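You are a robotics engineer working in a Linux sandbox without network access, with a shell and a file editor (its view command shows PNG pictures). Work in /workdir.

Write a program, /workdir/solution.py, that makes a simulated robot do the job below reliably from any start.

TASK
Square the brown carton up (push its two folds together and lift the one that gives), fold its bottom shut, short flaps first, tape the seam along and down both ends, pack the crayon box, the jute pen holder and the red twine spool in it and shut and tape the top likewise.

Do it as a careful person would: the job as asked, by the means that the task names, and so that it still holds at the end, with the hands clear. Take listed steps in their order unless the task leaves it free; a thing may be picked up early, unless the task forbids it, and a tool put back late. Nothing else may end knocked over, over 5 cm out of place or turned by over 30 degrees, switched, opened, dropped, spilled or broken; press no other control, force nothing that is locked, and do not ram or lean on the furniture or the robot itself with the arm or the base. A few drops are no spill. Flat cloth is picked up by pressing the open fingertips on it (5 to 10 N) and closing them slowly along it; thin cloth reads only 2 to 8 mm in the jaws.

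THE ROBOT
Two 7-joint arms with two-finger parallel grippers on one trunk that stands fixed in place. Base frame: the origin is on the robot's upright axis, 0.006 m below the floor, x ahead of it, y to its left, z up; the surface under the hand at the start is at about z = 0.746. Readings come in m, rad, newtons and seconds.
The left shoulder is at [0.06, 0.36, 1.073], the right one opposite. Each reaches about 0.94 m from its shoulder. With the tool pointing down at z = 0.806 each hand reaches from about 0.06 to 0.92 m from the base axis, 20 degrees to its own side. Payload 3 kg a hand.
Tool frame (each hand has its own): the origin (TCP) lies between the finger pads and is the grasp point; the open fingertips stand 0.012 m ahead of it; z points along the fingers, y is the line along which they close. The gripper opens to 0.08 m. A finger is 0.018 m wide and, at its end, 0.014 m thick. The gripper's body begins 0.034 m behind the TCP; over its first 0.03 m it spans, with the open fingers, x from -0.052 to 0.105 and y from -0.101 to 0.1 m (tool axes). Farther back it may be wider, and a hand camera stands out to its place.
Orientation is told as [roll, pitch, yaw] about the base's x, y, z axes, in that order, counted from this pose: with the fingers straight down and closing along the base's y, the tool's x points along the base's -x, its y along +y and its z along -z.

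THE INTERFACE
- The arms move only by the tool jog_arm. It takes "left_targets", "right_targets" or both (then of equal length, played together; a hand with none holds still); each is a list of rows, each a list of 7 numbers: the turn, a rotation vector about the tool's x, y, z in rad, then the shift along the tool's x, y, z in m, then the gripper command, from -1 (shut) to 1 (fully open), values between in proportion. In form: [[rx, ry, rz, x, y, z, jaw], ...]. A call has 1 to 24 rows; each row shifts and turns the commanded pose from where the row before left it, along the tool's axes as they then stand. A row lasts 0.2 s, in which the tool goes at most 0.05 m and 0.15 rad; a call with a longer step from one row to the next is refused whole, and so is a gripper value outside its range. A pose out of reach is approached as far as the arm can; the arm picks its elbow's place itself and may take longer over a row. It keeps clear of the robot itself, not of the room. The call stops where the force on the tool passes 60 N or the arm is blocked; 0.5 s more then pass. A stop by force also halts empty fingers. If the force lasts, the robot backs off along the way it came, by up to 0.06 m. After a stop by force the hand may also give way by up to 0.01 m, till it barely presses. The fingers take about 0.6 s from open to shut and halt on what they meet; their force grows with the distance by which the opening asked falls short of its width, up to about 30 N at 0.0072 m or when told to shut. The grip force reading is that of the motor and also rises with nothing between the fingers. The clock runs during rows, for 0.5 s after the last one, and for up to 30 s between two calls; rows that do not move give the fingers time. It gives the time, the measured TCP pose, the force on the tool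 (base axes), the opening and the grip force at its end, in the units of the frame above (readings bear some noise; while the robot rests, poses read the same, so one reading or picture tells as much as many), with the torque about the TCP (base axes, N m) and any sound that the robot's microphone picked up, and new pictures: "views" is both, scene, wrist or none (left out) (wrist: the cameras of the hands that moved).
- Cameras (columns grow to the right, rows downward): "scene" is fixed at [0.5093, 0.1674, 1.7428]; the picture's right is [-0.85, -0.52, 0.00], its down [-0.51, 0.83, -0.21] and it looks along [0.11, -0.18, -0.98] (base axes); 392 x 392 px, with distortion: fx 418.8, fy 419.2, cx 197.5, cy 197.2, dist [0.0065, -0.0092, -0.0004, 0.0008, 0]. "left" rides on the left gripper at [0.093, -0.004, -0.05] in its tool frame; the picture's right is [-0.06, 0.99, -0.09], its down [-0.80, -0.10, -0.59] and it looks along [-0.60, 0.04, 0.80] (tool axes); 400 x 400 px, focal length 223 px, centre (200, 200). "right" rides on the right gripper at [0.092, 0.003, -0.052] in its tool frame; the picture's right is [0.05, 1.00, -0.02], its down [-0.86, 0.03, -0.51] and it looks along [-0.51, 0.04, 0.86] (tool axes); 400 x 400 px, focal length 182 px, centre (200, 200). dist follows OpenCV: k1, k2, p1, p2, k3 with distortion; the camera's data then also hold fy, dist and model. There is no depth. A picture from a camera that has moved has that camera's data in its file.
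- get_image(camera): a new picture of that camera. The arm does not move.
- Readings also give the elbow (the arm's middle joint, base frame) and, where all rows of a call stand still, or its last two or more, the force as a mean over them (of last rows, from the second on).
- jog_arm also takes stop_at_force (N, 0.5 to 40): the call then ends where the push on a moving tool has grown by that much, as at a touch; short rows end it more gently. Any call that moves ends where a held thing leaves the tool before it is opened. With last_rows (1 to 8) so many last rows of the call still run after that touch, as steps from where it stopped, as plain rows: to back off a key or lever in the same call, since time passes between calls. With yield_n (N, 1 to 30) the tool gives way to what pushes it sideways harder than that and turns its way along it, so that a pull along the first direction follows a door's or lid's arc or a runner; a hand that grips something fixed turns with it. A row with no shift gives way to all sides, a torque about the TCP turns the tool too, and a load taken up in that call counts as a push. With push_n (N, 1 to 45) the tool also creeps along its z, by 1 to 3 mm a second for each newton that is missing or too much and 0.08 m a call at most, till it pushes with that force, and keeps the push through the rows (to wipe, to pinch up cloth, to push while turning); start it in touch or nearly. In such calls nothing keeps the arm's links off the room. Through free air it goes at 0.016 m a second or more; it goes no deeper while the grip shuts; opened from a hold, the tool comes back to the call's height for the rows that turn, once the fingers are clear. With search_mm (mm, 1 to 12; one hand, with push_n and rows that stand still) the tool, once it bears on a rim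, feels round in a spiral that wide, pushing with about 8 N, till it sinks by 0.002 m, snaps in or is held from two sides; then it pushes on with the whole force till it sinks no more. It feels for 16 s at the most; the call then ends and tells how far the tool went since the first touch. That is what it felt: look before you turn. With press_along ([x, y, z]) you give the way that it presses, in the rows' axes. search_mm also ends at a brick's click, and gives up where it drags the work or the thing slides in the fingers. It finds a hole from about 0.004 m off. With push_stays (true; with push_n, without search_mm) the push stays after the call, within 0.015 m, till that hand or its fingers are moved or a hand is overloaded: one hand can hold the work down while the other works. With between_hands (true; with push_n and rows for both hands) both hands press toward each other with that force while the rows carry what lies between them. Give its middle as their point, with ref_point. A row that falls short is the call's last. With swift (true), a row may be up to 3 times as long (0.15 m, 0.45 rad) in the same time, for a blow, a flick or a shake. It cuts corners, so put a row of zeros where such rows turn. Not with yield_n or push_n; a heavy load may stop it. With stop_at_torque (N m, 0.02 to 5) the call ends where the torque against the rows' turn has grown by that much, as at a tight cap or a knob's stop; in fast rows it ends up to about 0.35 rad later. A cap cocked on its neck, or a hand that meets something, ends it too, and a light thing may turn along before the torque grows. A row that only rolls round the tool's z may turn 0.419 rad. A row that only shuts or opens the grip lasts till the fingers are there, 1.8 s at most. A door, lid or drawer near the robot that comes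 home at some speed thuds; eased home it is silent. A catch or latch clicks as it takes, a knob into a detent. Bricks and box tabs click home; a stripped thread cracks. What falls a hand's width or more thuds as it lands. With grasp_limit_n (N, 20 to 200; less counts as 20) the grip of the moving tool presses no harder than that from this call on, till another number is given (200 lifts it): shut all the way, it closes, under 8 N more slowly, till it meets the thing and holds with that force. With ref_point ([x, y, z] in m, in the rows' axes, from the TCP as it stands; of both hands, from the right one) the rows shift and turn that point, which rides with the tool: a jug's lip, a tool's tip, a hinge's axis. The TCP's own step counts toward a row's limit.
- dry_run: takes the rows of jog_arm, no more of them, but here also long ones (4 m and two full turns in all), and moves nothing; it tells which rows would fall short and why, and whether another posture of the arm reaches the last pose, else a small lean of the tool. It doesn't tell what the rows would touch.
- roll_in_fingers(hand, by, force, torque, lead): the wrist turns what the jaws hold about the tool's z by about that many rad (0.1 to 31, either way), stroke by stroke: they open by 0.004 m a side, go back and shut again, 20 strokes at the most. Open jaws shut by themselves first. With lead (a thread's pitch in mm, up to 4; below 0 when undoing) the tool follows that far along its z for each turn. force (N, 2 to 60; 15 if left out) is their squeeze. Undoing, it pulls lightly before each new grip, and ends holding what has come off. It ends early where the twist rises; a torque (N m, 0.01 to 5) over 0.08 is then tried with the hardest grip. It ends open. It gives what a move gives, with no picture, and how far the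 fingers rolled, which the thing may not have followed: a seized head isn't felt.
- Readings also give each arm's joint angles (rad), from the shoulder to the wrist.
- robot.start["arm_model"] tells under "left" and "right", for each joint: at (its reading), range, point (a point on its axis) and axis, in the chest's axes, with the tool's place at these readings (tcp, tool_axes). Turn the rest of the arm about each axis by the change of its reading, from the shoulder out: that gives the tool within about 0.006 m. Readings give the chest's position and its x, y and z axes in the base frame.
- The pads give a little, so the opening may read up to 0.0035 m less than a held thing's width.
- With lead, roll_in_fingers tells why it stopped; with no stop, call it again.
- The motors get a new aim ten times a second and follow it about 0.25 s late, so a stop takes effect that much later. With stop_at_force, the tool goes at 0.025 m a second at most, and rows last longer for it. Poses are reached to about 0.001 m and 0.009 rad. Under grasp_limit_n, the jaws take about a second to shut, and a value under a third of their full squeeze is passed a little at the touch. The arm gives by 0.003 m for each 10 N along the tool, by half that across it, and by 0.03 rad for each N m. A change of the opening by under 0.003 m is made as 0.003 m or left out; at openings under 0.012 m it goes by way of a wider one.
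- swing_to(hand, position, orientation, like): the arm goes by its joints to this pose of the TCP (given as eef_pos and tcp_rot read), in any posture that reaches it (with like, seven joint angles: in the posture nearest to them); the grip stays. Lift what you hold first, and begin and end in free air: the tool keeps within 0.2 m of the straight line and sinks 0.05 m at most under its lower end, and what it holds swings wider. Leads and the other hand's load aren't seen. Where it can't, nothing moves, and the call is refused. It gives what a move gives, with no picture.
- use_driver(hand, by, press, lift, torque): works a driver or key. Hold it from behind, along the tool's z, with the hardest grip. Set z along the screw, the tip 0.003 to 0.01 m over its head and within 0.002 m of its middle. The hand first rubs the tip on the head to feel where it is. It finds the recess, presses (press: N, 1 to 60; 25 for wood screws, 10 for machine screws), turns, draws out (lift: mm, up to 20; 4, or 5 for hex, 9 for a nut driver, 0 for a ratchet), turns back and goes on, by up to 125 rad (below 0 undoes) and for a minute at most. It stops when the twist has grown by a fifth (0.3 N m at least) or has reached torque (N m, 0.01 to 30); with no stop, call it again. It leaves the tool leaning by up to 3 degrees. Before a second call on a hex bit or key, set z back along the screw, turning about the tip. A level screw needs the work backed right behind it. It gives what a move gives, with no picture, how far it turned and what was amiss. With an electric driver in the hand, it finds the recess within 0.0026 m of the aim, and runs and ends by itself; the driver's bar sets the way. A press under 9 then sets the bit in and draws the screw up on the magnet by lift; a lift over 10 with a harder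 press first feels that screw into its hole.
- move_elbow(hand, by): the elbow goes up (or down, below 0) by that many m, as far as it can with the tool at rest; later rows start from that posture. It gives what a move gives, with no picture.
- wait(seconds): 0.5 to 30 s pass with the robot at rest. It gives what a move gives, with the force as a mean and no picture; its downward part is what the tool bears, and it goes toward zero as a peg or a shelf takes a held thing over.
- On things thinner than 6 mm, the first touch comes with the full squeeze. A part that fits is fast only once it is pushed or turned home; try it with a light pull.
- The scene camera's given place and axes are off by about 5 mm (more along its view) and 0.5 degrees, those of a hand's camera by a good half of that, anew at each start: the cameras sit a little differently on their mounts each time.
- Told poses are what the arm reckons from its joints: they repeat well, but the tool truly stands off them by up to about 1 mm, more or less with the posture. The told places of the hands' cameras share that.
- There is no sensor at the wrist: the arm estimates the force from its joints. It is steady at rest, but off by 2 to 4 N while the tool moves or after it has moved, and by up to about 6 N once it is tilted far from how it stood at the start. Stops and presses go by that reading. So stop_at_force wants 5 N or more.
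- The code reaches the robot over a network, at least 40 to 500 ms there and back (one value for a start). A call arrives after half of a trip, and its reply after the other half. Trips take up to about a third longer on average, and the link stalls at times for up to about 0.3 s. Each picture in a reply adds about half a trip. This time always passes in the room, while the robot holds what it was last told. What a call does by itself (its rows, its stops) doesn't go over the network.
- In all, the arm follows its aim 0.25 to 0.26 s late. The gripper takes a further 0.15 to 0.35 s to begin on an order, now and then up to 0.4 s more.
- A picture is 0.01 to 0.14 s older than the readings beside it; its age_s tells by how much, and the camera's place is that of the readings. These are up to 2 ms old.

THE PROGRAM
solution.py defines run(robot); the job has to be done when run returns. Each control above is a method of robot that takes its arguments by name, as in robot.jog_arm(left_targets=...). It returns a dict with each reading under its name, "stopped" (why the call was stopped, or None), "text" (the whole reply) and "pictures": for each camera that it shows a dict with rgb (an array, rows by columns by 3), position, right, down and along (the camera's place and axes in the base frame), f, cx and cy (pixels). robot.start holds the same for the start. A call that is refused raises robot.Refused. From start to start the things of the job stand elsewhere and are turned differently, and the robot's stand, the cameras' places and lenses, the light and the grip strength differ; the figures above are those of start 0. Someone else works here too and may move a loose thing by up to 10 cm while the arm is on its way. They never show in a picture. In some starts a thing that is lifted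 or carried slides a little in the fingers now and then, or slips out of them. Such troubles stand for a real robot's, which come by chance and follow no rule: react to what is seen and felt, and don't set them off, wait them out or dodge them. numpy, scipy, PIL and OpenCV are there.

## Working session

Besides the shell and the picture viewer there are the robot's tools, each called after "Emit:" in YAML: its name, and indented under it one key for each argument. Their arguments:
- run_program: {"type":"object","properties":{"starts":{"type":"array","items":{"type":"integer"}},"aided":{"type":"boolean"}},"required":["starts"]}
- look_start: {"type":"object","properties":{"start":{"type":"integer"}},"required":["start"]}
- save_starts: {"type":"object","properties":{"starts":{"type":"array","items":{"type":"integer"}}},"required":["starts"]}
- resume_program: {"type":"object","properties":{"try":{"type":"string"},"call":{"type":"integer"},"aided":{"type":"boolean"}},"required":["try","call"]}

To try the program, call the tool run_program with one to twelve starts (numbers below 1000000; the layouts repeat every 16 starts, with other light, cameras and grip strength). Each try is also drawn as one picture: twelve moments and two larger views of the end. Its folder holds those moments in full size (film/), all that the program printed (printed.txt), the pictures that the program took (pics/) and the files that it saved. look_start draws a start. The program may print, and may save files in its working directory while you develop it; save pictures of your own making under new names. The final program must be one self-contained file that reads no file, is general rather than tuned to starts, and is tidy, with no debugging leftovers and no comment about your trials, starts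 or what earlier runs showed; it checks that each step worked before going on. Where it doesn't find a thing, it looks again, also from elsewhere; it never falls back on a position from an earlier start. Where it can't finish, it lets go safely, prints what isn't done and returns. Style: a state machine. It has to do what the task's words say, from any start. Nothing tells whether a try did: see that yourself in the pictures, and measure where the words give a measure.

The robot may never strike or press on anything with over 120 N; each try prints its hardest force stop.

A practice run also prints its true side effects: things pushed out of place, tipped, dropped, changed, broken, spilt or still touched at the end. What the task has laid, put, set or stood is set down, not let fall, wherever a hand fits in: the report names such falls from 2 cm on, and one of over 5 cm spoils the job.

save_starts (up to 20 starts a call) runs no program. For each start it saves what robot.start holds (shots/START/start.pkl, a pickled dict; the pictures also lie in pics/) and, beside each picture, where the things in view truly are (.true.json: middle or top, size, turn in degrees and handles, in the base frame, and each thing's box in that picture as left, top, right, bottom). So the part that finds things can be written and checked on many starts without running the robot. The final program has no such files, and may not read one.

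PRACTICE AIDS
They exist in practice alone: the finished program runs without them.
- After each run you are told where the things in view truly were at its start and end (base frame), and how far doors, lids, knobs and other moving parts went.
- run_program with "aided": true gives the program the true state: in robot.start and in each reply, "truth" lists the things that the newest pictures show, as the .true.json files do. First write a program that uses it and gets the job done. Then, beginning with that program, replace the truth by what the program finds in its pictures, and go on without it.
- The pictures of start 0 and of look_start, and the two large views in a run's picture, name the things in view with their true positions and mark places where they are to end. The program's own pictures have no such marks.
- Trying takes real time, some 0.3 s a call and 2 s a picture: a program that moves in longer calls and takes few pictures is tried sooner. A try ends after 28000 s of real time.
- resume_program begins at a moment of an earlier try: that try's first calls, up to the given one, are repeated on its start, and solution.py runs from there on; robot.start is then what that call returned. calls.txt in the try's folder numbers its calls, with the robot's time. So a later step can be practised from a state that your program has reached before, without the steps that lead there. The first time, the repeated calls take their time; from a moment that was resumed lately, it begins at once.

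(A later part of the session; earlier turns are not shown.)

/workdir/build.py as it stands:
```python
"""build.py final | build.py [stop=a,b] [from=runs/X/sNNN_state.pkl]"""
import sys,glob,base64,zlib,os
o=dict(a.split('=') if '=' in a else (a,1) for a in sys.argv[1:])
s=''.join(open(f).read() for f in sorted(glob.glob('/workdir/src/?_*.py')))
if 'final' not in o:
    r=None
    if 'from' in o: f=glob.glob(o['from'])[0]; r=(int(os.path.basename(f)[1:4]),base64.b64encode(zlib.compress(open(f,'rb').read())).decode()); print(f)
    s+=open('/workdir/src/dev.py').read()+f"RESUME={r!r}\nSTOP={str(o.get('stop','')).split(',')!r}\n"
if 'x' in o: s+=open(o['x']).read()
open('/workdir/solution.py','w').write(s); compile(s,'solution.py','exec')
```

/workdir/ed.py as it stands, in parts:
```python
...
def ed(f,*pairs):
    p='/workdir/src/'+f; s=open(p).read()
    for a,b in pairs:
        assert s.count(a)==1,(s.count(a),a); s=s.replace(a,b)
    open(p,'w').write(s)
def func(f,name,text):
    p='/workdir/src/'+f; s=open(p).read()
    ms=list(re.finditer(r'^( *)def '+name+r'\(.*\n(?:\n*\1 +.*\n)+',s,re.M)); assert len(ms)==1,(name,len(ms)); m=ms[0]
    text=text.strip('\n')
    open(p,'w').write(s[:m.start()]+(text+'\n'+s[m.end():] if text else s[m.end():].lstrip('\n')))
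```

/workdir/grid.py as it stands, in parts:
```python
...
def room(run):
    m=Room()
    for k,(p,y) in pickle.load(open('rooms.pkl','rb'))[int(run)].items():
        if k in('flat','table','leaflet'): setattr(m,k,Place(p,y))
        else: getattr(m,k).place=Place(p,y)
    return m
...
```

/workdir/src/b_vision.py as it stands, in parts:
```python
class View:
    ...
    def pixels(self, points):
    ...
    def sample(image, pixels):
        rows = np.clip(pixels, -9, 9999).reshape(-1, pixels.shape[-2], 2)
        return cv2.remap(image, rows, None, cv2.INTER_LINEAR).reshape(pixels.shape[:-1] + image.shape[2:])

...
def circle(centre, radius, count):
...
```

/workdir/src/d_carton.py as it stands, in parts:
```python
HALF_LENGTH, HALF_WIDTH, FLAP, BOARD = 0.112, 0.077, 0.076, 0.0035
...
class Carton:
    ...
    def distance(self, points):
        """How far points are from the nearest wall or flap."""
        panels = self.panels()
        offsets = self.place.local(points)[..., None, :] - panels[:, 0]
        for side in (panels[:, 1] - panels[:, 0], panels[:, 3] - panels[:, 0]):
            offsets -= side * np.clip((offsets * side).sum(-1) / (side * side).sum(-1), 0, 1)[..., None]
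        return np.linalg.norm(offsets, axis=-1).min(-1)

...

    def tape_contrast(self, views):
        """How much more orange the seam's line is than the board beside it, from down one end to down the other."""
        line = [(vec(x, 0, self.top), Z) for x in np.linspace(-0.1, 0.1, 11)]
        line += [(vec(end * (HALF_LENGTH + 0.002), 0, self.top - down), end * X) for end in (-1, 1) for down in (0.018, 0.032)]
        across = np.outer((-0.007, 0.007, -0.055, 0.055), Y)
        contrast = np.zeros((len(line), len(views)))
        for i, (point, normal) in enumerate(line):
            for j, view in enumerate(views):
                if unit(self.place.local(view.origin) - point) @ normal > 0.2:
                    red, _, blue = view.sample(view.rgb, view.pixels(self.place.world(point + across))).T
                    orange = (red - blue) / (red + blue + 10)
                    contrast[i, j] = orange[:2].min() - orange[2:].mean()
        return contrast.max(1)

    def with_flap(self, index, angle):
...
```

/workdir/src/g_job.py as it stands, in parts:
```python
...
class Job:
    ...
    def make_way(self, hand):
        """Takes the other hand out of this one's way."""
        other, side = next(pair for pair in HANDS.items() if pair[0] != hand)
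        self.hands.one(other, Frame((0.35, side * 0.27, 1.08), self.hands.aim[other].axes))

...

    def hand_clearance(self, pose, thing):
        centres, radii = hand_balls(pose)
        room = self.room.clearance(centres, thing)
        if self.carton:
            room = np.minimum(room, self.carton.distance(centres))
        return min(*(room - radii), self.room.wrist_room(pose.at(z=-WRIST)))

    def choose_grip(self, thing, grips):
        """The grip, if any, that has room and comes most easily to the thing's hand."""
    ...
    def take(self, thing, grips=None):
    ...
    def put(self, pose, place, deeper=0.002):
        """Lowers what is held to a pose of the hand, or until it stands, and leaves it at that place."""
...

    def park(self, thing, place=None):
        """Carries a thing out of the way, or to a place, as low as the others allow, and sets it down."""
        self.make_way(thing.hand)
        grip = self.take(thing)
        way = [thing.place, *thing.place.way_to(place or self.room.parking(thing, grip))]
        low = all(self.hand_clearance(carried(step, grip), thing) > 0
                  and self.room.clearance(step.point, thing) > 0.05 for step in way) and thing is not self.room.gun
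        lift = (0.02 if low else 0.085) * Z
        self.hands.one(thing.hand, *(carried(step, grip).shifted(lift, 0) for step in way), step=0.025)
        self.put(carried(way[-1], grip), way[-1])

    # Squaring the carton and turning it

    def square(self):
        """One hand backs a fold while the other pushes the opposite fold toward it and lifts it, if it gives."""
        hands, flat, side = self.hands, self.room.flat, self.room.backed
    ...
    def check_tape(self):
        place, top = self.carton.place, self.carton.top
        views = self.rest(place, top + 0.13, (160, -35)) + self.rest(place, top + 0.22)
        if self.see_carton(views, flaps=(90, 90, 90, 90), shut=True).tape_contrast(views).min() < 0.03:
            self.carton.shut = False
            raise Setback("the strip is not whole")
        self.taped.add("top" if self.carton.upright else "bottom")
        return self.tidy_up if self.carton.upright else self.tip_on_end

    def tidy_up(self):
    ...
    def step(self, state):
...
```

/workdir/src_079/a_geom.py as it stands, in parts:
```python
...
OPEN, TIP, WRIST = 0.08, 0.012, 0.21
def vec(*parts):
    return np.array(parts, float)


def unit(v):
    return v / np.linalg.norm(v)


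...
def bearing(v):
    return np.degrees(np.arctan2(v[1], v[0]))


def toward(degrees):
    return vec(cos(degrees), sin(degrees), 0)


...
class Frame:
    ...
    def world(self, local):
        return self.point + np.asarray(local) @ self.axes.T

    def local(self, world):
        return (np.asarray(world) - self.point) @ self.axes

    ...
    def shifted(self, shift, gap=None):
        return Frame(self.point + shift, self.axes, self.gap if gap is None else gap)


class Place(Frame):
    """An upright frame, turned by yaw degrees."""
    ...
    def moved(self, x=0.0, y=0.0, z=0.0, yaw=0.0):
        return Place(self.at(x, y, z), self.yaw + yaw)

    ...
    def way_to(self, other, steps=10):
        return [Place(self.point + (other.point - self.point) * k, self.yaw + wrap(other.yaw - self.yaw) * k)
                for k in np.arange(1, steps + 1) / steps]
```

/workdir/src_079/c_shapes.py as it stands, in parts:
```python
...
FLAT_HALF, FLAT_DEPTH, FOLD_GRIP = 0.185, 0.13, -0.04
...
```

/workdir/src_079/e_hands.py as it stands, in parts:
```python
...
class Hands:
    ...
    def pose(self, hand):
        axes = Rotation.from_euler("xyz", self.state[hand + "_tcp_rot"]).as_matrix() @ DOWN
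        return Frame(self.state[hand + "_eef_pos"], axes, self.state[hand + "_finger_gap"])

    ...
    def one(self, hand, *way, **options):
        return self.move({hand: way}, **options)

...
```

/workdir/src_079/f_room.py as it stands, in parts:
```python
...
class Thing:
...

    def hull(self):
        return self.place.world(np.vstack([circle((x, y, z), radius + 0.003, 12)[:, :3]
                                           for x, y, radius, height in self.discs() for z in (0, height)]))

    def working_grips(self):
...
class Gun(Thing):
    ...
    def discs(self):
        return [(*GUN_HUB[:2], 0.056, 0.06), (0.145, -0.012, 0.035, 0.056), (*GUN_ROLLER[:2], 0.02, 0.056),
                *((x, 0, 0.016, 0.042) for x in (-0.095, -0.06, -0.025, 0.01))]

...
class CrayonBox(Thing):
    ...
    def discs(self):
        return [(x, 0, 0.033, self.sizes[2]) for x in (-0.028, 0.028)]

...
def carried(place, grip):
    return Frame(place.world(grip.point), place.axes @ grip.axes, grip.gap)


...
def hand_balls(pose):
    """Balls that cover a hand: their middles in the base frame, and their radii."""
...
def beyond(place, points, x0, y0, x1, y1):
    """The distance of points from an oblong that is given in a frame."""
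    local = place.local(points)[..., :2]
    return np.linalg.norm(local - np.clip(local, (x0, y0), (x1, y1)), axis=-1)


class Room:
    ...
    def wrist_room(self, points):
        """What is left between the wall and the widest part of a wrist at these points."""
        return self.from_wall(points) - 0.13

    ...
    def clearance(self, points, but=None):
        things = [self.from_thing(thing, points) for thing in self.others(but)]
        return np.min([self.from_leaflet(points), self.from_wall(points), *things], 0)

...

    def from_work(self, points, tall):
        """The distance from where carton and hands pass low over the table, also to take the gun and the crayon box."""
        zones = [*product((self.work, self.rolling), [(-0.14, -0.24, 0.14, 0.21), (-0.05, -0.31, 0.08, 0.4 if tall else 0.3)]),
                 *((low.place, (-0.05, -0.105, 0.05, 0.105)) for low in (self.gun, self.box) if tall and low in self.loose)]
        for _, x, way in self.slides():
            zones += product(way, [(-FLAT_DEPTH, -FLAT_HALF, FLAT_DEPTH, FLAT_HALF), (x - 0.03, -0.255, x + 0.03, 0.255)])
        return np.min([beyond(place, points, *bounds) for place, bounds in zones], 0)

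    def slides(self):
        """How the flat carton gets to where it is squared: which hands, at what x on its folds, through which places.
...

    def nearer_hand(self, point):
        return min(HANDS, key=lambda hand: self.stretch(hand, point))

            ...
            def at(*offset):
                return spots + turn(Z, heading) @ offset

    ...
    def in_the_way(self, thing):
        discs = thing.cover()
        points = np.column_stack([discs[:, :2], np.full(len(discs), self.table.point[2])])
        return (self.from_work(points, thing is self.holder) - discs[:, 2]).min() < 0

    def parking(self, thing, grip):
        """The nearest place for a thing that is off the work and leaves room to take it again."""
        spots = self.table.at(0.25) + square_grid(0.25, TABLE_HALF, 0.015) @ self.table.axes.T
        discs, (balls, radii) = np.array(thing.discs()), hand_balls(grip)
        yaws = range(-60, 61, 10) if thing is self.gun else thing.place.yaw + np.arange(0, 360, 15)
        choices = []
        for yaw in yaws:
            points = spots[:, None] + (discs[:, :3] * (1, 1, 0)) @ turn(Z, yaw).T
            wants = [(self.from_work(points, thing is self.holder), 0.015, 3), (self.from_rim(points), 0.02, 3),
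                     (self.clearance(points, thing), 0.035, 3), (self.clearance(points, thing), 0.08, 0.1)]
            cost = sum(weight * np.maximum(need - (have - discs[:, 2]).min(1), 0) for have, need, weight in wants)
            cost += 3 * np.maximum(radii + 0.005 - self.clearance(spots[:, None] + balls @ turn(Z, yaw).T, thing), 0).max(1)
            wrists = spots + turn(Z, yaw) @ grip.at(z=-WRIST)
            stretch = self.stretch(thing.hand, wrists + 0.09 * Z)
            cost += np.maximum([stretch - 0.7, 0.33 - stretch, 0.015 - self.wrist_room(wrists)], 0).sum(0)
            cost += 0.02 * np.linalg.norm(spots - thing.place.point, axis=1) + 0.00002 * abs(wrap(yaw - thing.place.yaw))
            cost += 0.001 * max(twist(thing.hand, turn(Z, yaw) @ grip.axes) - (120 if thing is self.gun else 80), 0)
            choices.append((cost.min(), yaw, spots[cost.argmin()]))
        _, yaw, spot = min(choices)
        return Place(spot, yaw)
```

```bash
cd /workdir && cat dry.py dryall.sh; grep '^254 ' runs/082_start56/joints.txt; python3 map.py 8 >/dev/null 2>&1; grep -h 'choose_work' runs/082_start56/log.txt runs/079_start8/log.txt runs/079_start24/log.txt; for r in 082_start56 079_start8 079_start24; do grep -h '^== .* \(make_room\|slide\)' runs/$r/log.txt | cut -c1-200; echo; done
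```

```text
"""dry.py RUN [v]: kinematic dry run of the real program from RUN's feel_table state; prints per-state worst IK error / clearances"""
import warnings;warnings.simplefilter('ignore')
import sys,glob,pickle,io,os,numpy as np
from kin import Arm
exec(''.join(open(f).read() for f in sorted(glob.glob('src/?_*.py'))))
np.set_printoptions(precision=2,suppress=True,linewidth=170)
class _Un(pickle.Unpickler):
    def persistent_load(s,k): return globals()[k]
P=lambda p:f'{np.int32(p.point*1000)}/{p.yaw:.0f}'
class Fake:
    class Refused(Exception): pass
    def __init__(s):
        st=pickle.load(open('shots/0/start.pkl','rb')); s.arm={h:Arm(st,h) for h in HANDS}; s.base=st
        s.q={h:np.array(st[h+'_joint angles']) for h in HANDS}; s.cmd={h:s.arm[h].fk(s.q[h])[:2] for h in HANDS}; s.gap=dict.fromkeys(HANDS,.08); s.start=s.read(); s.worst={}; s.job=None
    def read(s):
        d=dict(s.base); d['stopped']=None; d['text']='heard: rip, snap'
        for h in HANDS:
            p,R=s.cmd[h]; d[h+'_eef_pos']=list(p); d[h+'_tcp_rot']=list(Rotation.from_matrix(R@DOWN).as_euler('xyz')); d[h+'_finger_gap']=s.gap[h]; d[h+'_joint angles']=list(s.q[h]); d[h+'_elbow']=list(s.arm[h].fk(s.q[h])[2][3])
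        return d
    def balls(s,h):
        p,R,J,A=s.arm[h].fk(s.q[h]); c,r=hand_balls(Frame(p,R,s.gap[h])); w=J[5]; e=J[3]
        L=[e+(w-e)*k for k in np.linspace(0,1,6)]+[p-R[:,2]*.27]
        return np.vstack([c,L]),np.r_[r,[.07,.065,.06,.06,.06,.06,.05]]
    def note(s,k,v):
        f=sys._getframe(1)
        while not isinstance(f.f_locals.get('self'),Job) or f.f_code.co_name in('through','roll','<lambda>','<genexpr>'): f=f.f_back
        if v<s.worst.get(k,(9,))[0]: s.worst[k]=(v,f'{f.f_code.co_name}:{f.f_lineno-f.f_code.co_firstlineno}')
    def check(s):
        B={h:s.balls(h) for h in HANDS}; m=s.job.room
        s.note('arms',(np.linalg.norm(B['left'][0][:,None]-B['right'][0],axis=2)-B['left'][1][:,None]-B['right'][1]).min())
        for h,(c,r) in B.items():
            s.note(h[0]+'leaf',(m.from_leaflet(c)-r).min()-.01); s.note(h[0]+'wall',(TABLE_HALF-m.table.local(c)[:,1]-r).min())
            _,_,J,Ax=s.arm[h].fk(s.q[h]); S=np.array([(0.075,0,.055),(0.095,-.05,.022),(.085,-.11,.022),(.052,-.18,.05)]); c5=m.table.local(J[5]-S[:,:1]*Ax[5]-S[:,1:2]*Ax[4])
            s.note(h[0]+'sill',(.54+.04*(c5[:,2]>1.13)-c5[:,1]-S[:,2]).min())
            s.note(h[0]+'body',(np.linalg.norm(c[:-4,:2],axis=1)-r[:-4]).min()-.07)
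            q=s.q[h]; a=s.arm[h]; mm=np.minimum(q-a.lo,a.hi-q); s.note(f'{h[0]}q{mm.argmin()+1}',(mm.min()-.05)/10)
    def jog_arm(s,left_targets=None,right_targets=None,**k):
        for i in range(len(left_targets or right_targets)):
            for h,rows in(('left',left_targets),('right',right_targets)):
                if not rows: continue
                r=rows[i]; p,R=s.cmd[h]; s.cmd[h]=(p+R@r[3:6],R@Rotation.from_rotvec(r[:3]).as_matrix()); s.gap[h]=(r[6]+1)*.04
                s.q[h],e=s.arm[h].ik(*s.cmd[h],s.q[h],null=0.02); s.note(h[0]+'IK',.002-e)
            s.check()
        d=s.read()
        if k.get('stop_at_force')==6: d['stopped']='as much as was asked'; d[h+'_eef_pos'][2]=d['left_eef_pos'][2]*0+d[h+'_eef_pos'][2]
        return d
    def dry_run(s,**k):
        (h,rows),=k.items(); h=h[:-8]; q=s.q[h]; p,R=s.cmd[h]
        for r in rows:
            p,R=p+R@r[3:6],R@Rotation.from_rotvec(r[:3]).as_matrix(); q,e=s.arm[h].follow(q,p,R,.02)
            if e>.004: return {'text':'fall short'}
        return {'text':''}
    def swing_to(s,hand,position,orientation,like):
        R=Rotation.from_euler('xyz',orientation).as_matrix()@DOWN; a=s.arm[hand]; q=s.q[hand]; nom=a.nom; a.nom=np.array(like)
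        q,e=a.follow(q,np.array(position),R)
        for _ in range(12): q,e=a.ik(np.array(position),R,q,null=.3)
        a.nom=nom
        if e>.003: raise s.Refused
        s.q[hand]=q; s.cmd[hand]=(np.array(position),R); return s.read()
    def move_elbow(s,hand,by):
        a=s.arm[hand]; q=s.q[hand]; nom=a.nom
        for _ in range(8):
            c=[]
            for d in(-1,1):
                a.nom=q+np.array([d,0,-d,0,0,0,0]); c.append(a.ik(*s.cmd[hand],q,null=.04)[0])
            q=max(c,key=lambda q:a.fk(q)[2][3][2])
        a.nom=nom; s.q[hand]=q; return s.read()
def see_flat(j): j.rest(j.flat_lookout() if hasattr(j,'flat_lookout') else Place(j.room.flat.point,j.room.flat.yaw/2),0.3); return 0
def mock():
    Job.see_thing=lambda *a:True; Job.lost_hold=lambda j:False
    globals()['search']=lambda v,sh,pl,*a,**k:[(1,pl)]
    Carton.fitted=lambda c,v:(1,c); Carton.tape_contrast=lambda c,v:np.ones(15)
    Hands.view=lambda *a:None
    def grip(h,hand,gap,**o):
        h.one(hand,h.aim[hand].shifted(0,gap)); return sys._getframe(1).f_locals.get('thing',Gun).width if 'thing' in sys._getframe(1).f_locals else .003
    Hands.grip=grip
    def pr(j,end,z,pitch): j.roll((end*.132,z,pitch),(end*.118,z,pitch)); return end*.118
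    Job.press_roller=pr; Room.set_height=lambda *a:None
def go(run,work=None,verbose=True):
    f=sorted(x for x in glob.glob('runs/*/s0[01]*_feel_table.pkl') if int(x.split('start')[1].split('/')[0])%16==int(run) and x[5:8]>='049')
    R=Fake(); j=Job(R)
    if f: j.room=_Un(open(f[-1],'rb')).load()[1]['room']
    else:
        for k,(p,y) in pickle.load(open('rooms.pkl','rb'))[int(run)].items():
            if k in('flat','table','leaflet'): setattr(j.room,k,Place(p,y))
            else: getattr(j.room,k).place=Place(p,y)
    R.job=j; m=j.room; m.backed=1; j.stand_back()
    print('\n#',run,end='')
    if 0: print(run,'table',P(m.table),'flat',P(m.flat),'leaf',P(m.leaflet),*[P(t.place) for t in m.loose])
    if work: m.choose_work_place=lambda:setattr(m,'work',Place((*work[:2],m.table.point[2]),work[2]))
    st=j.feel_table; tot=0
    for _ in range(30):
        R.worst={}; n=st.__name__; was=[t.place for t in(m.gun,m.holder,m.spool,m.box)]
        try: st=st()
        except Setback as e: print('  !!',n,e); break
        bad=[f'{k}={v*1000:.0f}@{w}' for k,(v,w) in R.worst.items() if v<0]; tot+=sum(min(v,0) for v,w in R.worst.values())
        if n=='feel_table': bad.append('work '+P(m.work))
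        if n=='make_room': bad+=[t.name.split()[1]+P(t.place) for t,w in zip((m.gun,m.holder,m.spool,m.box),was) if t.place is not w]
        if bad and verbose: print('  ',n,*bad,end=';')
        if st is None: break
    return j
mock()
if __name__=='__main__':
    for r in sys.argv[1].split(','): go(r,*map(eval,sys.argv[2:]))
cd /workdir; for n in ${@:-$(seq 0 15)}; do (OMP_NUM_THREADS=1 python3 dry.py $n > /tmp/dry$n.txt 2>&1) & done; wait; for n in ${@:-$(seq 0 15)}; do cat /tmp/dry$n.txt; done | sed 's/  */ /g; s/make_room //g; s/feel_table //' | cut -c1-520
254 [0.375, -0.869, -0.093, 2.805, -0.026, 1.127, -0.562] [-0.112, 0.4359, 1.34] [0.08, 0.908, -0.063, 1.541, -0.194, 0.693, -1.457] [0.359, -0.3409, 1.2021]
  > 13 choose_work_place work 560,-265,732/2.0 flat 442,-500,732/-42.0 table 333,-358,732/-38.5 leaflet 648,-647,732/-38.5
  > 13 choose_work_place work 560,-265,731/2.0 flat 440,-499,731/-42.0 table 327,-365,731/-38.4 leaflet 646,-646,731/-37.7
  > 13 choose_work_place work 555,-260,732/2.0 flat 441,-499,732/-42.0 table 326,-365,732/-38.8 leaflet 645,-647,732/-39.0
== 13 make_room t=32 LW=2
== 27 make_room t=61 LW=2
== 41 make_room t=87 LW=2
== 55 make_room t=113 LW=2
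== 55 slide t=113 LW=2
== 64 slide t=136 LW=2
== 69 make_room t=143 LW=2 carton:456,-370,733/-98
== 69 slide t=143 LW=2
== 77 slide t=158 LW=2

== 13 make_room t=30 LW=2
== 27 make_room t=58 LW=2
== 41 make_room t=86 LW=2
== 55 make_room t=114 LW=2
== 69 make_room t=141 LW=2
== 69 slide t=141 LW=2
== 78 slide t=162 LW=2
== 83 make_room t=169 LW=2 carton:432,-381,733/-87
== 83 slide t=169 LW=2
== 91 slide t=184 LW=2

== 13 make_room t=29 LW=2
== 28 make_room t=62 LW=2
== 42 make_room t=87 LW=2
== 56 make_room t=114 LW=2
== 56 slide t=114 LW=2
== 65 slide t=134 LW=2
== 73 slide t=150 LW=2
```

```bash
cd /workdir && bash dryall.sh > /tmp/before.txt; python3 - <<'EOF'
from ed import *
func('f_room.py','from_work','''
    def from_work(self, points, thing):
        """A thing's distance from where carton and hands pass low over the table, also to take the gun and the crayon box."""
        tall = thing is self.holder
        zones = [*product((self.work, self.rolling), [(-0.14, -0.24, 0.14, 0.21), (-0.05, -0.31, 0.08, 0.4 if tall else 0.3)]),
                 *((low.place, (-0.05, -0.105, 0.05, 0.105)) for low in (self.gun, self.box) if tall and low in self.loose)]
        if thing is self.box:  # behind the carton, the forearm would come down on the flaps
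            behind = 2 * self.rolling.point - self.forearm(thing.hand, self.rolling.point)
            zones.append((Place(behind, self.rolling.yaw), (0, -0.13, 0.16, 0.13)))
        for _, x, way in self.slides():
            zones += product(way, [(-FLAT_DEPTH, -FLAT_HALF, FLAT_DEPTH, FLAT_HALF), (x - 0.03, -0.255, x + 0.03, 0.255)])
        return np.min([beyond(place, points, *bounds) for place, bounds in zones], 0)
''')
ed('f_room.py',("(self.from_work(points, thing is self.holder) - discs","(self.from_work(points, thing) - discs"),
("self.from_work(points, thing is self.holder), 0.015","self.from_work(points, thing), 0.015"),
('''    def nearer_hand(''','''    def forearm(self, hand, wrist):
        """Where the forearm ends beside a wrist."""
        return wrist + 0.088 * toward(bearing(self.SHOULDERS[hand] - wrist))

    def nearer_hand('''))
func('g_job.py','hand_clearance','''
    def hand_clearance(self, pose, thing):
        room, wrist, (centres, radii) = self.room, pose.at(z=-WRIST), hand_balls(pose)
        gaps = [*(room.clearance(centres, thing) - radii), room.wrist_room(wrist)]
        if self.carton:
            gaps += [*(self.carton.distance(centres) - radii), self.carton.distance(room.forearm(thing.hand, wrist)) - 0.08]
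        return min(gaps)
''')
func('d_carton.py','tape_contrast','''
    def tape_contrast(self, views):
        """How much more orange the seam's line is than the board beside it, from down one end to down the other."""
        line = [(vec(x, 0, self.top), Z) for x in np.linspace(-0.1, 0.1, 11)]
        line += [(vec(end * (HALF_LENGTH + 0.002), 0, self.top - down), end * X) for end in (-1, 1) for down in (0.018, 0.032)]
        across = np.outer((-0.008, 0.008, -0.045, 0.045), Y)
        contrast = np.zeros((len(line), len(views)))
        for (i, (point, normal)), (j, view) in product(enumerate(line), enumerate(views)):
            if unit(self.place.local(view.origin) - point) @ normal > 0.2:
                red, _, blue = view.sample(view.rgb, view.pixels(self.place.world(point + across))).T
                orange = np.log(np.maximum(red - blue, 0) + 10)
                contrast[i, j] = orange[:2].min() - orange[2:].mean()
        return contrast.max(1)
''')
ed('g_job.py',(".tape_contrast(views).min() < 0.03:",".tape_contrast(views).min() < 0.07:"),
('''        self.taped.add("top" if self.carton.upright else "bottom")
''','''        self.taped.add("top" if self.carton.upright else "bottom")
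        self.setbacks.clear()
'''))
EOF
sed -i 's/Hands.view=lambda \*a:None/Hands.view=lambda *a:type("V",(),{"red_share":lambda s:1})()/' dry.py
bash dryall.sh > /tmp/after.txt; cat /tmp/after.txt | cut -c1-330
```

```text
# 0 work [549 9 746]/-4; gun[ 501 -421 746]/-50; holder[472 270 746]/-3; spool[611 354 746]/-3; box[743 273 746]/-85;
# 1 work [544 0 746]/0; gun[ 533 -381 746]/-40; holder[509 444 746]/-2;
# 2 work [549 9 738]/-2; holder[687 364 738]/-5; spool[469 278 738]/-5; box[736 239 738]/-43;
# 3 work [580 4 734]/-8; gun[ 735 -327 734]/-30;
# 4 work [585 -15 726]/-8; gun[ 658 -418 726]/0; holder[523 253 726]/1; box[747 288 726]/-76;
# 5 work [539 -5 742]/-6; gun[ 582 -505 742]/30; holder[473 266 742]/-3;
# 6 work [494 15 734]/-6; gun[ 471 -359 734]/-30; holder[413 291 734]/-4; stand_up lwall=-66@roll_over:23 lq2=-5@roll_over:23;
# 7 work [519 -15 734]/-10; gun[ 540 -377 734]/-0; holder[419 339 734]/-5; box[703 316 734]/76;
# 8 work [ 559 -265 730]/2; holder[ 243 -631 730]/-39; spool[ 736 -180 730]/-39; box[ 487 -902 730]/-10; stand_up lsill=-20@roll_over:29; tip_on_end lsill=-22@roll_over:23; pack rsill=-31@approach:7; tape rleaf=-20@lay_strip:8;
# 9 work [464 30 738]/-6; gun[ 533 -472 738]/-10; holder[401 320 738]/-5; spool[655 104 738]/-5; box[698 266 738]/42; stand_up lwall=-179@roll_over:23 lsill=-115@roll_over:23 lq3=-1@rest:5 lq2=-5@roll_over:23; fold_short lwall=-162@fold_short:14 lsill=-72@fold_short:14; turn_along lwall=-165@swivel:8 lsill=-80@swivel:8; fold_lon
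# 10 work [549 9 738]/-14; gun[ 682 -329 738]/-30;
# 11 work [565 -5 738]/-4; gun[ 685 -346 738]/20; holder[606 444 738]/4;
# 12 work [629 0 738]/-18; box[757 362 738]/84; holder[629 457 738]/4;
# 13 work [600 -15 746]/-12; holder[578 345 746]/-5; spool[712 333 746]/-5;
# 14 work [524 24 738]/-2; gun[ 576 -358 738]/0;
# 15 work [595 -15 730]/-10; gun[ 668 -374 730]/10; spool[541 257 730]/-1;
```

```bash
cd /workdir && diff <(cut -c1-200 /tmp/before.txt) <(cut -c1-200 /tmp/after.txt); python3 build.py stop=turn_across; cat map.py | head -30
```

```text
2,91c2,10
< # 0 work [549 9 746]/-4; gun[ 501 -421 746]/-50; holder[472 270 746]/-3; spool[611 354 746]/-3; box[743 273 746]/-85;Traceback (most recent call last):
<  File "/workdir/dry.py", line 104, in <module>
<  for r in sys.argv[1].split(','): go(r,*map(eval,sys.argv[2:]))
<  ~~^^^^^^^^^^^^^^^^^^^^^^^^^^^
<  File "/workdir/dry.py", line 94, in go
<  try: st=st()
<  ~~^^
<  File "<string>", line 1510, in tape
< AttributeError: 'NoneType' object has no attribute 'red_share'
< 
< # 1 work [544 0 746]/0; gun[ 533 -381 746]/-40; holder[509 444 746]/-2;Traceback (most recent call last):
<  File "/workdir/dry.py", line 104, in <module>
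<  for r in sys.argv[1].split(','): go(r,*map(eval,sys.argv[2:]))
<  ~~^^^^^^^^^^^^^^^^^^^^^^^^^^^
<  File "/workdir/dry.py", line 94, in go
<  try: st=st()
<  ~~^^
<  File "<string>", line 1510, in tape
< AttributeError: 'NoneType' object has no attribute 'red_share'
< 
< # 2 work [549 9 738]/-2; holder[687 364 738]/-5; spool[469 278 738]/-5; box[736 239 738]/-43;Traceback (most recent call last):
<  File "/workdir/dry.py", line 104, in <module>
<  for r in sys.argv[1].split(','): go(r,*map(eval,sys.argv[2:]))
<  ~~^^^^^^^^^^^^^^^^^^^^^^^^^^^
<  File "/workdir/dry.py", line 94, in go
<  try: st=st()
<  ~~^^
<  File "<string>", line 1510, in tape
< AttributeError: 'NoneType' object has no attribute 'red_share'
< 
< # 3 work [580 4 734]/-8; gun[ 735 -327 734]/-30;Traceback (most recent call last):
<  File "/workdir/dry.py", line 104, in <module>
<  for r in sys.argv[1].split(','): go(r,*map(eval,sys.argv[2:]))
<  ~~^^^^^^^^^^^^^^^^^^^^^^^^^^^
<  File "/workdir/dry.py", line 94, in go
<  try: st=st()
<  ~~^^
<  File "<string>", line 1510, in tape
< AttributeError: 'NoneType' object has no attribute 'red_share'
< 
< # 4 work [585 -15 726]/-8; gun[ 658 -418 726]/0; holder[523 253 726]/1; box[747 288 726]/-76;Traceback (most recent call last):
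<  File "/workdir/dry.py", line 104, in <module>
<  for r in sys.argv[1].split(','): go(r,*map(eval,sys.argv[2:]))
<  ~~^^^^^^^^^^^^^^^^^^^^^^^^^^^
<  File "/workdir/dry.py", line 94, in go
<  try: st=st()
<  ~~^^
<  File "<string>", line 1510, in tape
< AttributeError: 'NoneType' object has no attribute 'red_share'
< 
< # 5 work [539 -5 742]/-6; gun[ 582 -505 742]/30; holder[473 266 742]/-3;Traceback (most recent call last):
<  File "/workdir/dry.py", line 104, in <module>
<  for r in sys.argv[1].split(','): go(r,*map(eval,sys.argv[2:]))
<  ~~^^^^^^^^^^^^^^^^^^^^^^^^^^^
<  File "/workdir/dry.py", line 94, in go
<  try: st=st()
<  ~~^^
<  File "<string>", line 1510, in tape
< AttributeError: 'NoneType' object has no attribute 'red_share'
< 
< # 6 work [494 15 734]/-6; gun[ 471 -359 734]/-30; holder[413 291 734]/-4; stand_up lwall=-66@roll_over:23 lq2=-5@roll_over:23;Traceback (most recent call last):
<  File "/workdir/dry.py", line 104, in <module>
<  for r in sys.argv[1].split(','): go(r,*map(eval,sys.argv[2:]))
<  ~~^^^^^^^^^^^^^^^^^^^^^^^^^^^
<  File "/workdir/dry.py", line 94, in go
<  try: st=st()
<  ~~^^
<  File "<string>", line 1510, in tape
< AttributeError: 'NoneType' object has no attribute 'red_share'
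< 
< # 7 work [519 -15 734]/-10; gun[ 540 -377 734]/-0; holder[419 339 734]/-5; box[703 316 734]/76;Traceback (most recent call last):
<  File "/workdir/dry.py", line 104, in <module>
<  for r in sys.argv[1].split(','): go(r,*map(eval,sys.argv[2:]))
<  ~~^^^^^^^^^^^^^^^^^^^^^^^^^^^
<  File "/workdir/dry.py", line 94, in go
<  try: st=st()
<  ~~^^
<  File "<string>", line 1510, in tape
< AttributeError: 'NoneType' object has no attribute 'red_share'
< 
< # 8 work [ 559 -265 730]/2; holder[ 243 -631 730]/-39; spool[ 736 -180 730]/-39; box[ 753 -328 730]/95; stand_up lsill=-20@roll_over:29;Traceback (most recent call last):
<  File "/workdir/dry.py", line 104, in <module>
<  for r in sys.argv[1].split(','): go(r,*map(eval,sys.argv[2:]))
<  ~~^^^^^^^^^^^^^^^^^^^^^^^^^^^
<  File "/workdir/dry.py", line 94, in go
<  try: st=st()
<  ~~^^
<  File "<string>", line 1510, in tape
< AttributeError: 'NoneType' object has no attribute 'red_share'
< 
---
> # 0 work [549 9 746]/-4; gun[ 501 -421 746]/-50; holder[472 270 746]/-3; spool[611 354 746]/-3; box[743 273 746]/-85;
> # 1 work [544 0 746]/0; gun[ 533 -381 746]/-40; holder[509 444 746]/-2;
> # 2 work [549 9 738]/-2; holder[687 364 738]/-5; spool[469 278 738]/-5; box[736 239 738]/-43;
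> # 3 work [580 4 734]/-8; gun[ 735 -327 734]/-30;
> # 4 work [585 -15 726]/-8; gun[ 658 -418 726]/0; holder[523 253 726]/1; box[747 288 726]/-76;
> # 5 work [539 -5 742]/-6; gun[ 582 -505 742]/30; holder[473 266 742]/-3;
> # 6 work [494 15 734]/-6; gun[ 471 -359 734]/-30; holder[413 291 734]/-4; stand_up lwall=-66@roll_over:23 lq2=-5@roll_over:23;
> # 7 work [519 -15 734]/-10; gun[ 540 -377 734]/-0; holder[419 339 734]/-5; box[703 316 734]/76;
> # 8 work [ 559 -265 730]/2; holder[ 243 -631 730]/-39; spool[ 736 -180 730]/-39; box[ 487 -902 730]/-10; stand_up lsill=-20@roll_over:29; tip_on_end lsill=-22@roll_over:23; pack rsill=-31@approach:7; 
93,160c12,17
<  File "/workdir/dry.py", line 104, in <module>
<  for r in sys.argv[1].split(','): go(r,*map(eval,sys.argv[2:]))
<  ~~^^^^^^^^^^^^^^^^^^^^^^^^^^^
<  File "/workdir/dry.py", line 94, in go
<  try: st=st()
<  ~~^^
<  File "<string>", line 1510, in tape
< AttributeError: 'NoneType' object has no attribute 'red_share'
< 
< # 10 work [549 9 738]/-14; gun[ 682 -329 738]/-30;Traceback (most recent call last):
<  File "/workdir/dry.py", line 104, in <module>
<  for r in sys.argv[1].split(','): go(r,*map(eval,sys.argv[2:]))
<  ~~^^^^^^^^^^^^^^^^^^^^^^^^^^^
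<  File "/workdir/dry.py", line 94, in go
<  try: st=st()
<  ~~^^
<  File "<string>", line 1510, in tape
< AttributeError: 'NoneType' object has no attribute 'red_share'
< 
< # 11 work [565 -5 738]/-4; gun[ 685 -346 738]/20; holder[606 444 738]/4;Traceback (most recent call last):
<  File "/workdir/dry.py", line 104, in <module>
<  for r in sys.argv[1].split(','): go(r,*map(eval,sys.argv[2:]))
<  ~~^^^^^^^^^^^^^^^^^^^^^^^^^^^
<  File "/workdir/dry.py", line 94, in go
<  try: st=st()
<  ~~^^
<  File "<string>", line 1510, in tape
< AttributeError: 'NoneType' object has no attribute 'red_share'
< 
< # 12 work [629 0 738]/-18; box[757 362 738]/84; holder[629 457 738]/4;Traceback (most recent call last):
<  File "/workdir/dry.py", line 104, in <module>
<  for r in sys.argv[1].split(','): go(r,*map(eval,sys.argv[2:]))
<  ~~^^^^^^^^^^^^^^^^^^^^^^^^^^^
<  File "/workdir/dry.py", line 94, in go
<  try: st=st()
<  ~~^^
<  File "<string>", line 1510, in tape
< AttributeError: 'NoneType' object has no attribute 'red_share'
< 
< # 13 work [600 -15 746]/-12; holder[578 345 746]/-5; spool[712 333 746]/-5;Traceback (most recent call last):
<  File "/workdir/dry.py", line 104, in <module>
<  for r in sys.argv[1].split(','): go(r,*map(eval,sys.argv[2:]))
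<  ~~^^^^^^^^^^^^^^^^^^^^^^^^^^^
<  File "/workdir/dry.py", line 94, in go
<  try: st=st()
<  ~~^^
<  File "<string>", line 1510, in tape
< AttributeError: 'NoneType' object has no attribute 'red_share'
< 
< # 14 work [524 24 738]/-2; gun[ 576 -358 738]/0;Traceback (most recent call last):
<  File "/workdir/dry.py", line 104, in <module>
<  for r in sys.argv[1].split(','): go(r,*map(eval,sys.argv[2:]))
<  ~~^^^^^^^^^^^^^^^^^^^^^^^^^^^
<  File "/workdir/dry.py", line 94, in go
<  try: st=st()
<  ~~^^
<  File "<string>", line 1510, in tape
< AttributeError: 'NoneType' object has no attribute 'red_share'
< 
< # 15 work [595 -15 730]/-10; gun[ 668 -374 730]/10; spool[541 257 730]/-1;Traceback (most recent call last):
<  File "/workdir/dry.py", line 104, in <module>
<  for r in sys.argv[1].split(','): go(r,*map(eval,sys.argv[2:]))
<  ~~^^^^^^^^^^^^^^^^^^^^^^^^^^^
<  File "/workdir/dry.py", line 94, in go
<  try: st=st()
<  ~~^^
<  File "<string>", line 1510, in tape
< AttributeError: 'NoneType' object has no attribute 'red_share'
---
> # 10 work [549 9 738]/-14; gun[ 682 -329 738]/-30;
> # 11 work [565 -5 738]/-4; gun[ 685 -346 738]/20; holder[606 444 738]/4;
> # 12 work [629 0 738]/-18; box[757 362 738]/84; holder[629 457 738]/4;
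> # 13 work [600 -15 746]/-12; holder[578 345 746]/-5; spool[712 333 746]/-5;
> # 14 work [524 24 738]/-2; gun[ 576 -358 738]/0;
> # 15 work [595 -15 730]/-10; gun[ 668 -374 730]/10; spool[541 257 730]/-1;
import sys,dry,cv2,numpy as np
from dry import *
n=sys.argv[1]
was={}
ft=Job.feel_table
def f(j): was.update({t.name:t.cover() for t in j.room.loose}); was['flat']=j.room.flat; return ft(j)
f.__name__='feel_table'; Job.feel_table=f
snap={}
sq=Job.slide
def g(j):
    if not snap: snap.update({t.name:t.cover() for t in j.room.loose}); snap['way']=[w for _,_,w in j.room.slides()]
    return sq(j)
g.__name__='slide'; Job.slide=g
j=go(n); m=j.room
im=np.full((750,1000,3),255,np.uint8); S=600
px=lambda p:(int(350-p[1]*S),int(700-p[0]*S))
def poly(pl,x0,y0,x1,y1,c): cv2.polylines(im,[np.int32([px(pl.at(x,y)) for x,y in((x0,y0),(x1,y0),(x1,y1),(x0,y1))])],True,c,1)
poly(m.table,0,-.615,.79,.615,(0,0,0)); poly(m.leaflet,0,-.21,.193,.21,(0,150,0)); poly(m.work,-.112,-.077,.112,.077,(255,0,0)); poly(m.rolling,-.112,-.077,.112,.077,(255,150,0))
for w in snap.pop('way'):
    for p in(w[0],w[-1]): poly(p,-.13,-.185,.13,.185,(150,150,150))
was.pop('flat')
for d,c in((was,(180,180,255)),(snap,(0,0,255))):
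    for k,v in d.items():
        for q in v: cv2.circle(im,px(q),int(q[2]*S),c,1)
        cv2.putText(im,k.split()[1],px(v[0]),0,.4,c)
for h,s in m.SHOULDERS.items(): cv2.circle(im,px(s),8,(0,0,0),-1); cv2.circle(im,px(s),int(.78*S),(220,220,220),1); cv2.circle(im,px(s),int(.3*S),(220,220,220),1)
cv2.imwrite('v/a.png',im)
```

```bash
cd /workdir && python3 map.py 8 | tail -3
```

```text
# 8   feel_table work [ 559 -265  730]/2;   make_room holder[ 243 -631  730]/-39;   make_room spool[ 736 -180  730]/-39;   make_room box[ 487 -902  730]/-10;   stand_up lsill=-20@roll_over:29;   tip_on_end lsill=-22@roll_over:23;   pack rsill=-31@approach:7;   tape rleaf=-20@lay_strip:8;
```

View /workdir/v/a.png

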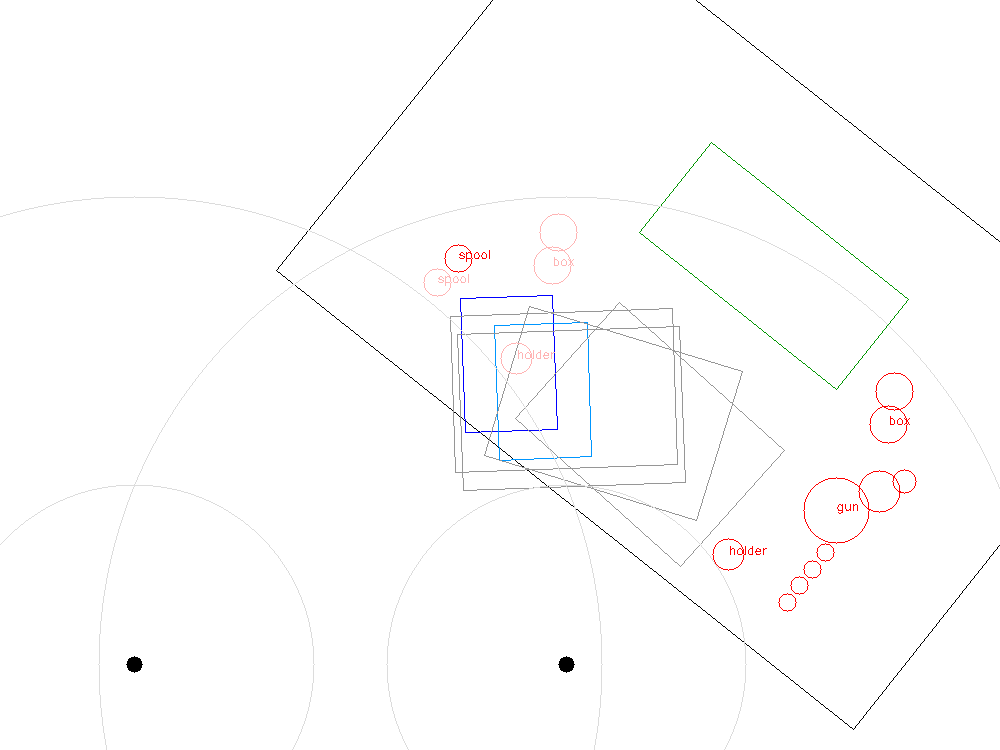

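```bash
cd /workdir && python3 - <<'EOF'
from ed import *
ed('f_room.py',('''    def hull(self):
        return self.place.world(np.vstack([circle((x, y, z), radius + 0.003, 12)[:, :3]
                                           for x, y, radius, height in self.discs() for z in (0, height)]))
''','''    def hull(self, place=None):
        rims = [circle((x, y, z), radius + 0.003, 12)[:, :3] for x, y, radius, height in self.discs() for z in (0, height)]
        return (place or self.place).world(np.vstack(rims))
'''))
func('g_job.py','hand_clearance','''
    def clearance(self, points, thing):
        return np.minimum(self.room.clearance(points, thing), self.carton.distance(points) if self.carton else 1)

    def hand_clearance(self, pose, thing):
        wrist, (centres, radii) = pose.at(z=-WRIST), hand_balls(pose)
        forearm = self.carton.distance(self.room.forearm(thing.hand, wrist)) - 0.08 if self.carton else 1
        return min(*(self.clearance(centres, thing) - radii), self.room.wrist_room(wrist), forearm)
''')
func('g_job.py','park','''
    def park(self, thing, place=None):
        """Carries a thing out of the way, or to a place, as low as the others allow, and sets it down."""
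        def merit(lift):
            steps = [step.moved(z=lift) for step in way]
            return min(0, *(self.hand_clearance(carried(step, grip), thing) for step in steps),
                       *(self.clearance(thing.hull(step), thing).min() - 0.012 for step in steps)) - 0.02 * lift

        self.make_way(thing.hand)
        grip = self.take(thing)
        way = [thing.place, *thing.place.way_to(place or self.room.parking(thing, grip))]
        lift = max((0.085 if thing is self.room.gun else 0.02, 0.09, 0.15, 0.22, 0.29), key=merit)
        self.hands.one(thing.hand, *(carried(step, grip).shifted(lift * Z, 0) for step in way), step=0.025)
        self.put(carried(way[-1], grip), way[-1])
''')
EOF
sed -i 's/^mock()$/mock()\n_m=max\ndef max(*a,**k):\n    r=_m(*a,**k)\n    if getattr(k.get("key"),"__name__","")=="merit": print(" lift",r,end="")\n    return r/' dry.py; bash dryall.sh | sed 's/ 7[234][0-9]\]/]/g' | cut -c1-230; python3 build.py
```

```text
# 0 work [549 9]/-4; lift 0.085 gun[ 501 -421]/-50; lift 0.02 holder[472 270]/-3; lift 0.02 spool[611 354]/-3; lift 0.02 box[743 273]/-85;
# 1 work [544 0]/0; lift 0.085 gun[ 533 -381]/-40; lift 0.02 holder[509 444]/-2;
# 2 work [549 9]/-2; lift 0.09 holder[687 364]/-5; lift 0.02 spool[469 278]/-5; lift 0.02 box[736 239]/-43;
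# 3 work [580 4]/-8; lift 0.085 gun[ 735 -327]/-30;
# 4 work [585 -15]/-8; lift 0.085 gun[ 658 -418]/0; lift 0.02 holder[523 253]/1; lift 0.02 box[747 288]/-76;
# 5 work [539 -5]/-6; lift 0.085 gun[ 582 -505]/30; lift 0.02 holder[473 266]/-3;
# 6 work [494 15]/-6; lift 0.085 gun[ 471 -359]/-30; lift 0.02 holder[413 291]/-4; stand_up lwall=-66@roll_over:23 lq2=-5@roll_over:23;
# 7 work [519 -15]/-10; lift 0.085 gun[ 540 -377]/-0; lift 0.02 holder[419 339]/-5; lift 0.02 box[703 316]/76;
# 8 work [ 559 -265]/2; lift 0.02 holder[ 243 -631]/-39; lift 0.02 spool[ 736 -180]/-39; lift 0.22 box[ 487 -902]/-10; stand_up lsill=-20@roll_over:29; tip_on_end lsill=-22@roll_over:23; pack rsill=-31@approach:7; tape rleaf=-20@l
# 9 work [464 30]/-6; lift 0.085 gun[ 533 -472]/-10; lift 0.02 holder[401 320]/-5; lift 0.02 spool[655 104]/-5; lift 0.02 box[698 266]/42; stand_up lwall=-179@roll_over:23 lsill=-115@roll_over:23 lq3=-1@rest:5 lq2=-5@roll_over:23;
# 10 work [549 9]/-14; lift 0.085 gun[ 682 -329]/-30;
# 11 work [565 -5]/-4; lift 0.085 gun[ 685 -346]/20; lift 0.02 holder[606 444]/4;
# 12 work [629 0]/-18; lift 0.02 box[757 362]/84; lift 0.02 holder[629 457]/4;
# 13 work [600 -15]/-12; lift 0.02 holder[578 345]/-5; lift 0.02 spool[712 333]/-5;
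# 14 work [524 24]/-2; lift 0.085 gun[ 576 -358]/0;
# 15 work [595 -15]/-10; lift 0.085 gun[ 668 -374]/10; lift 0.02 spool[541 257]/-1;
```

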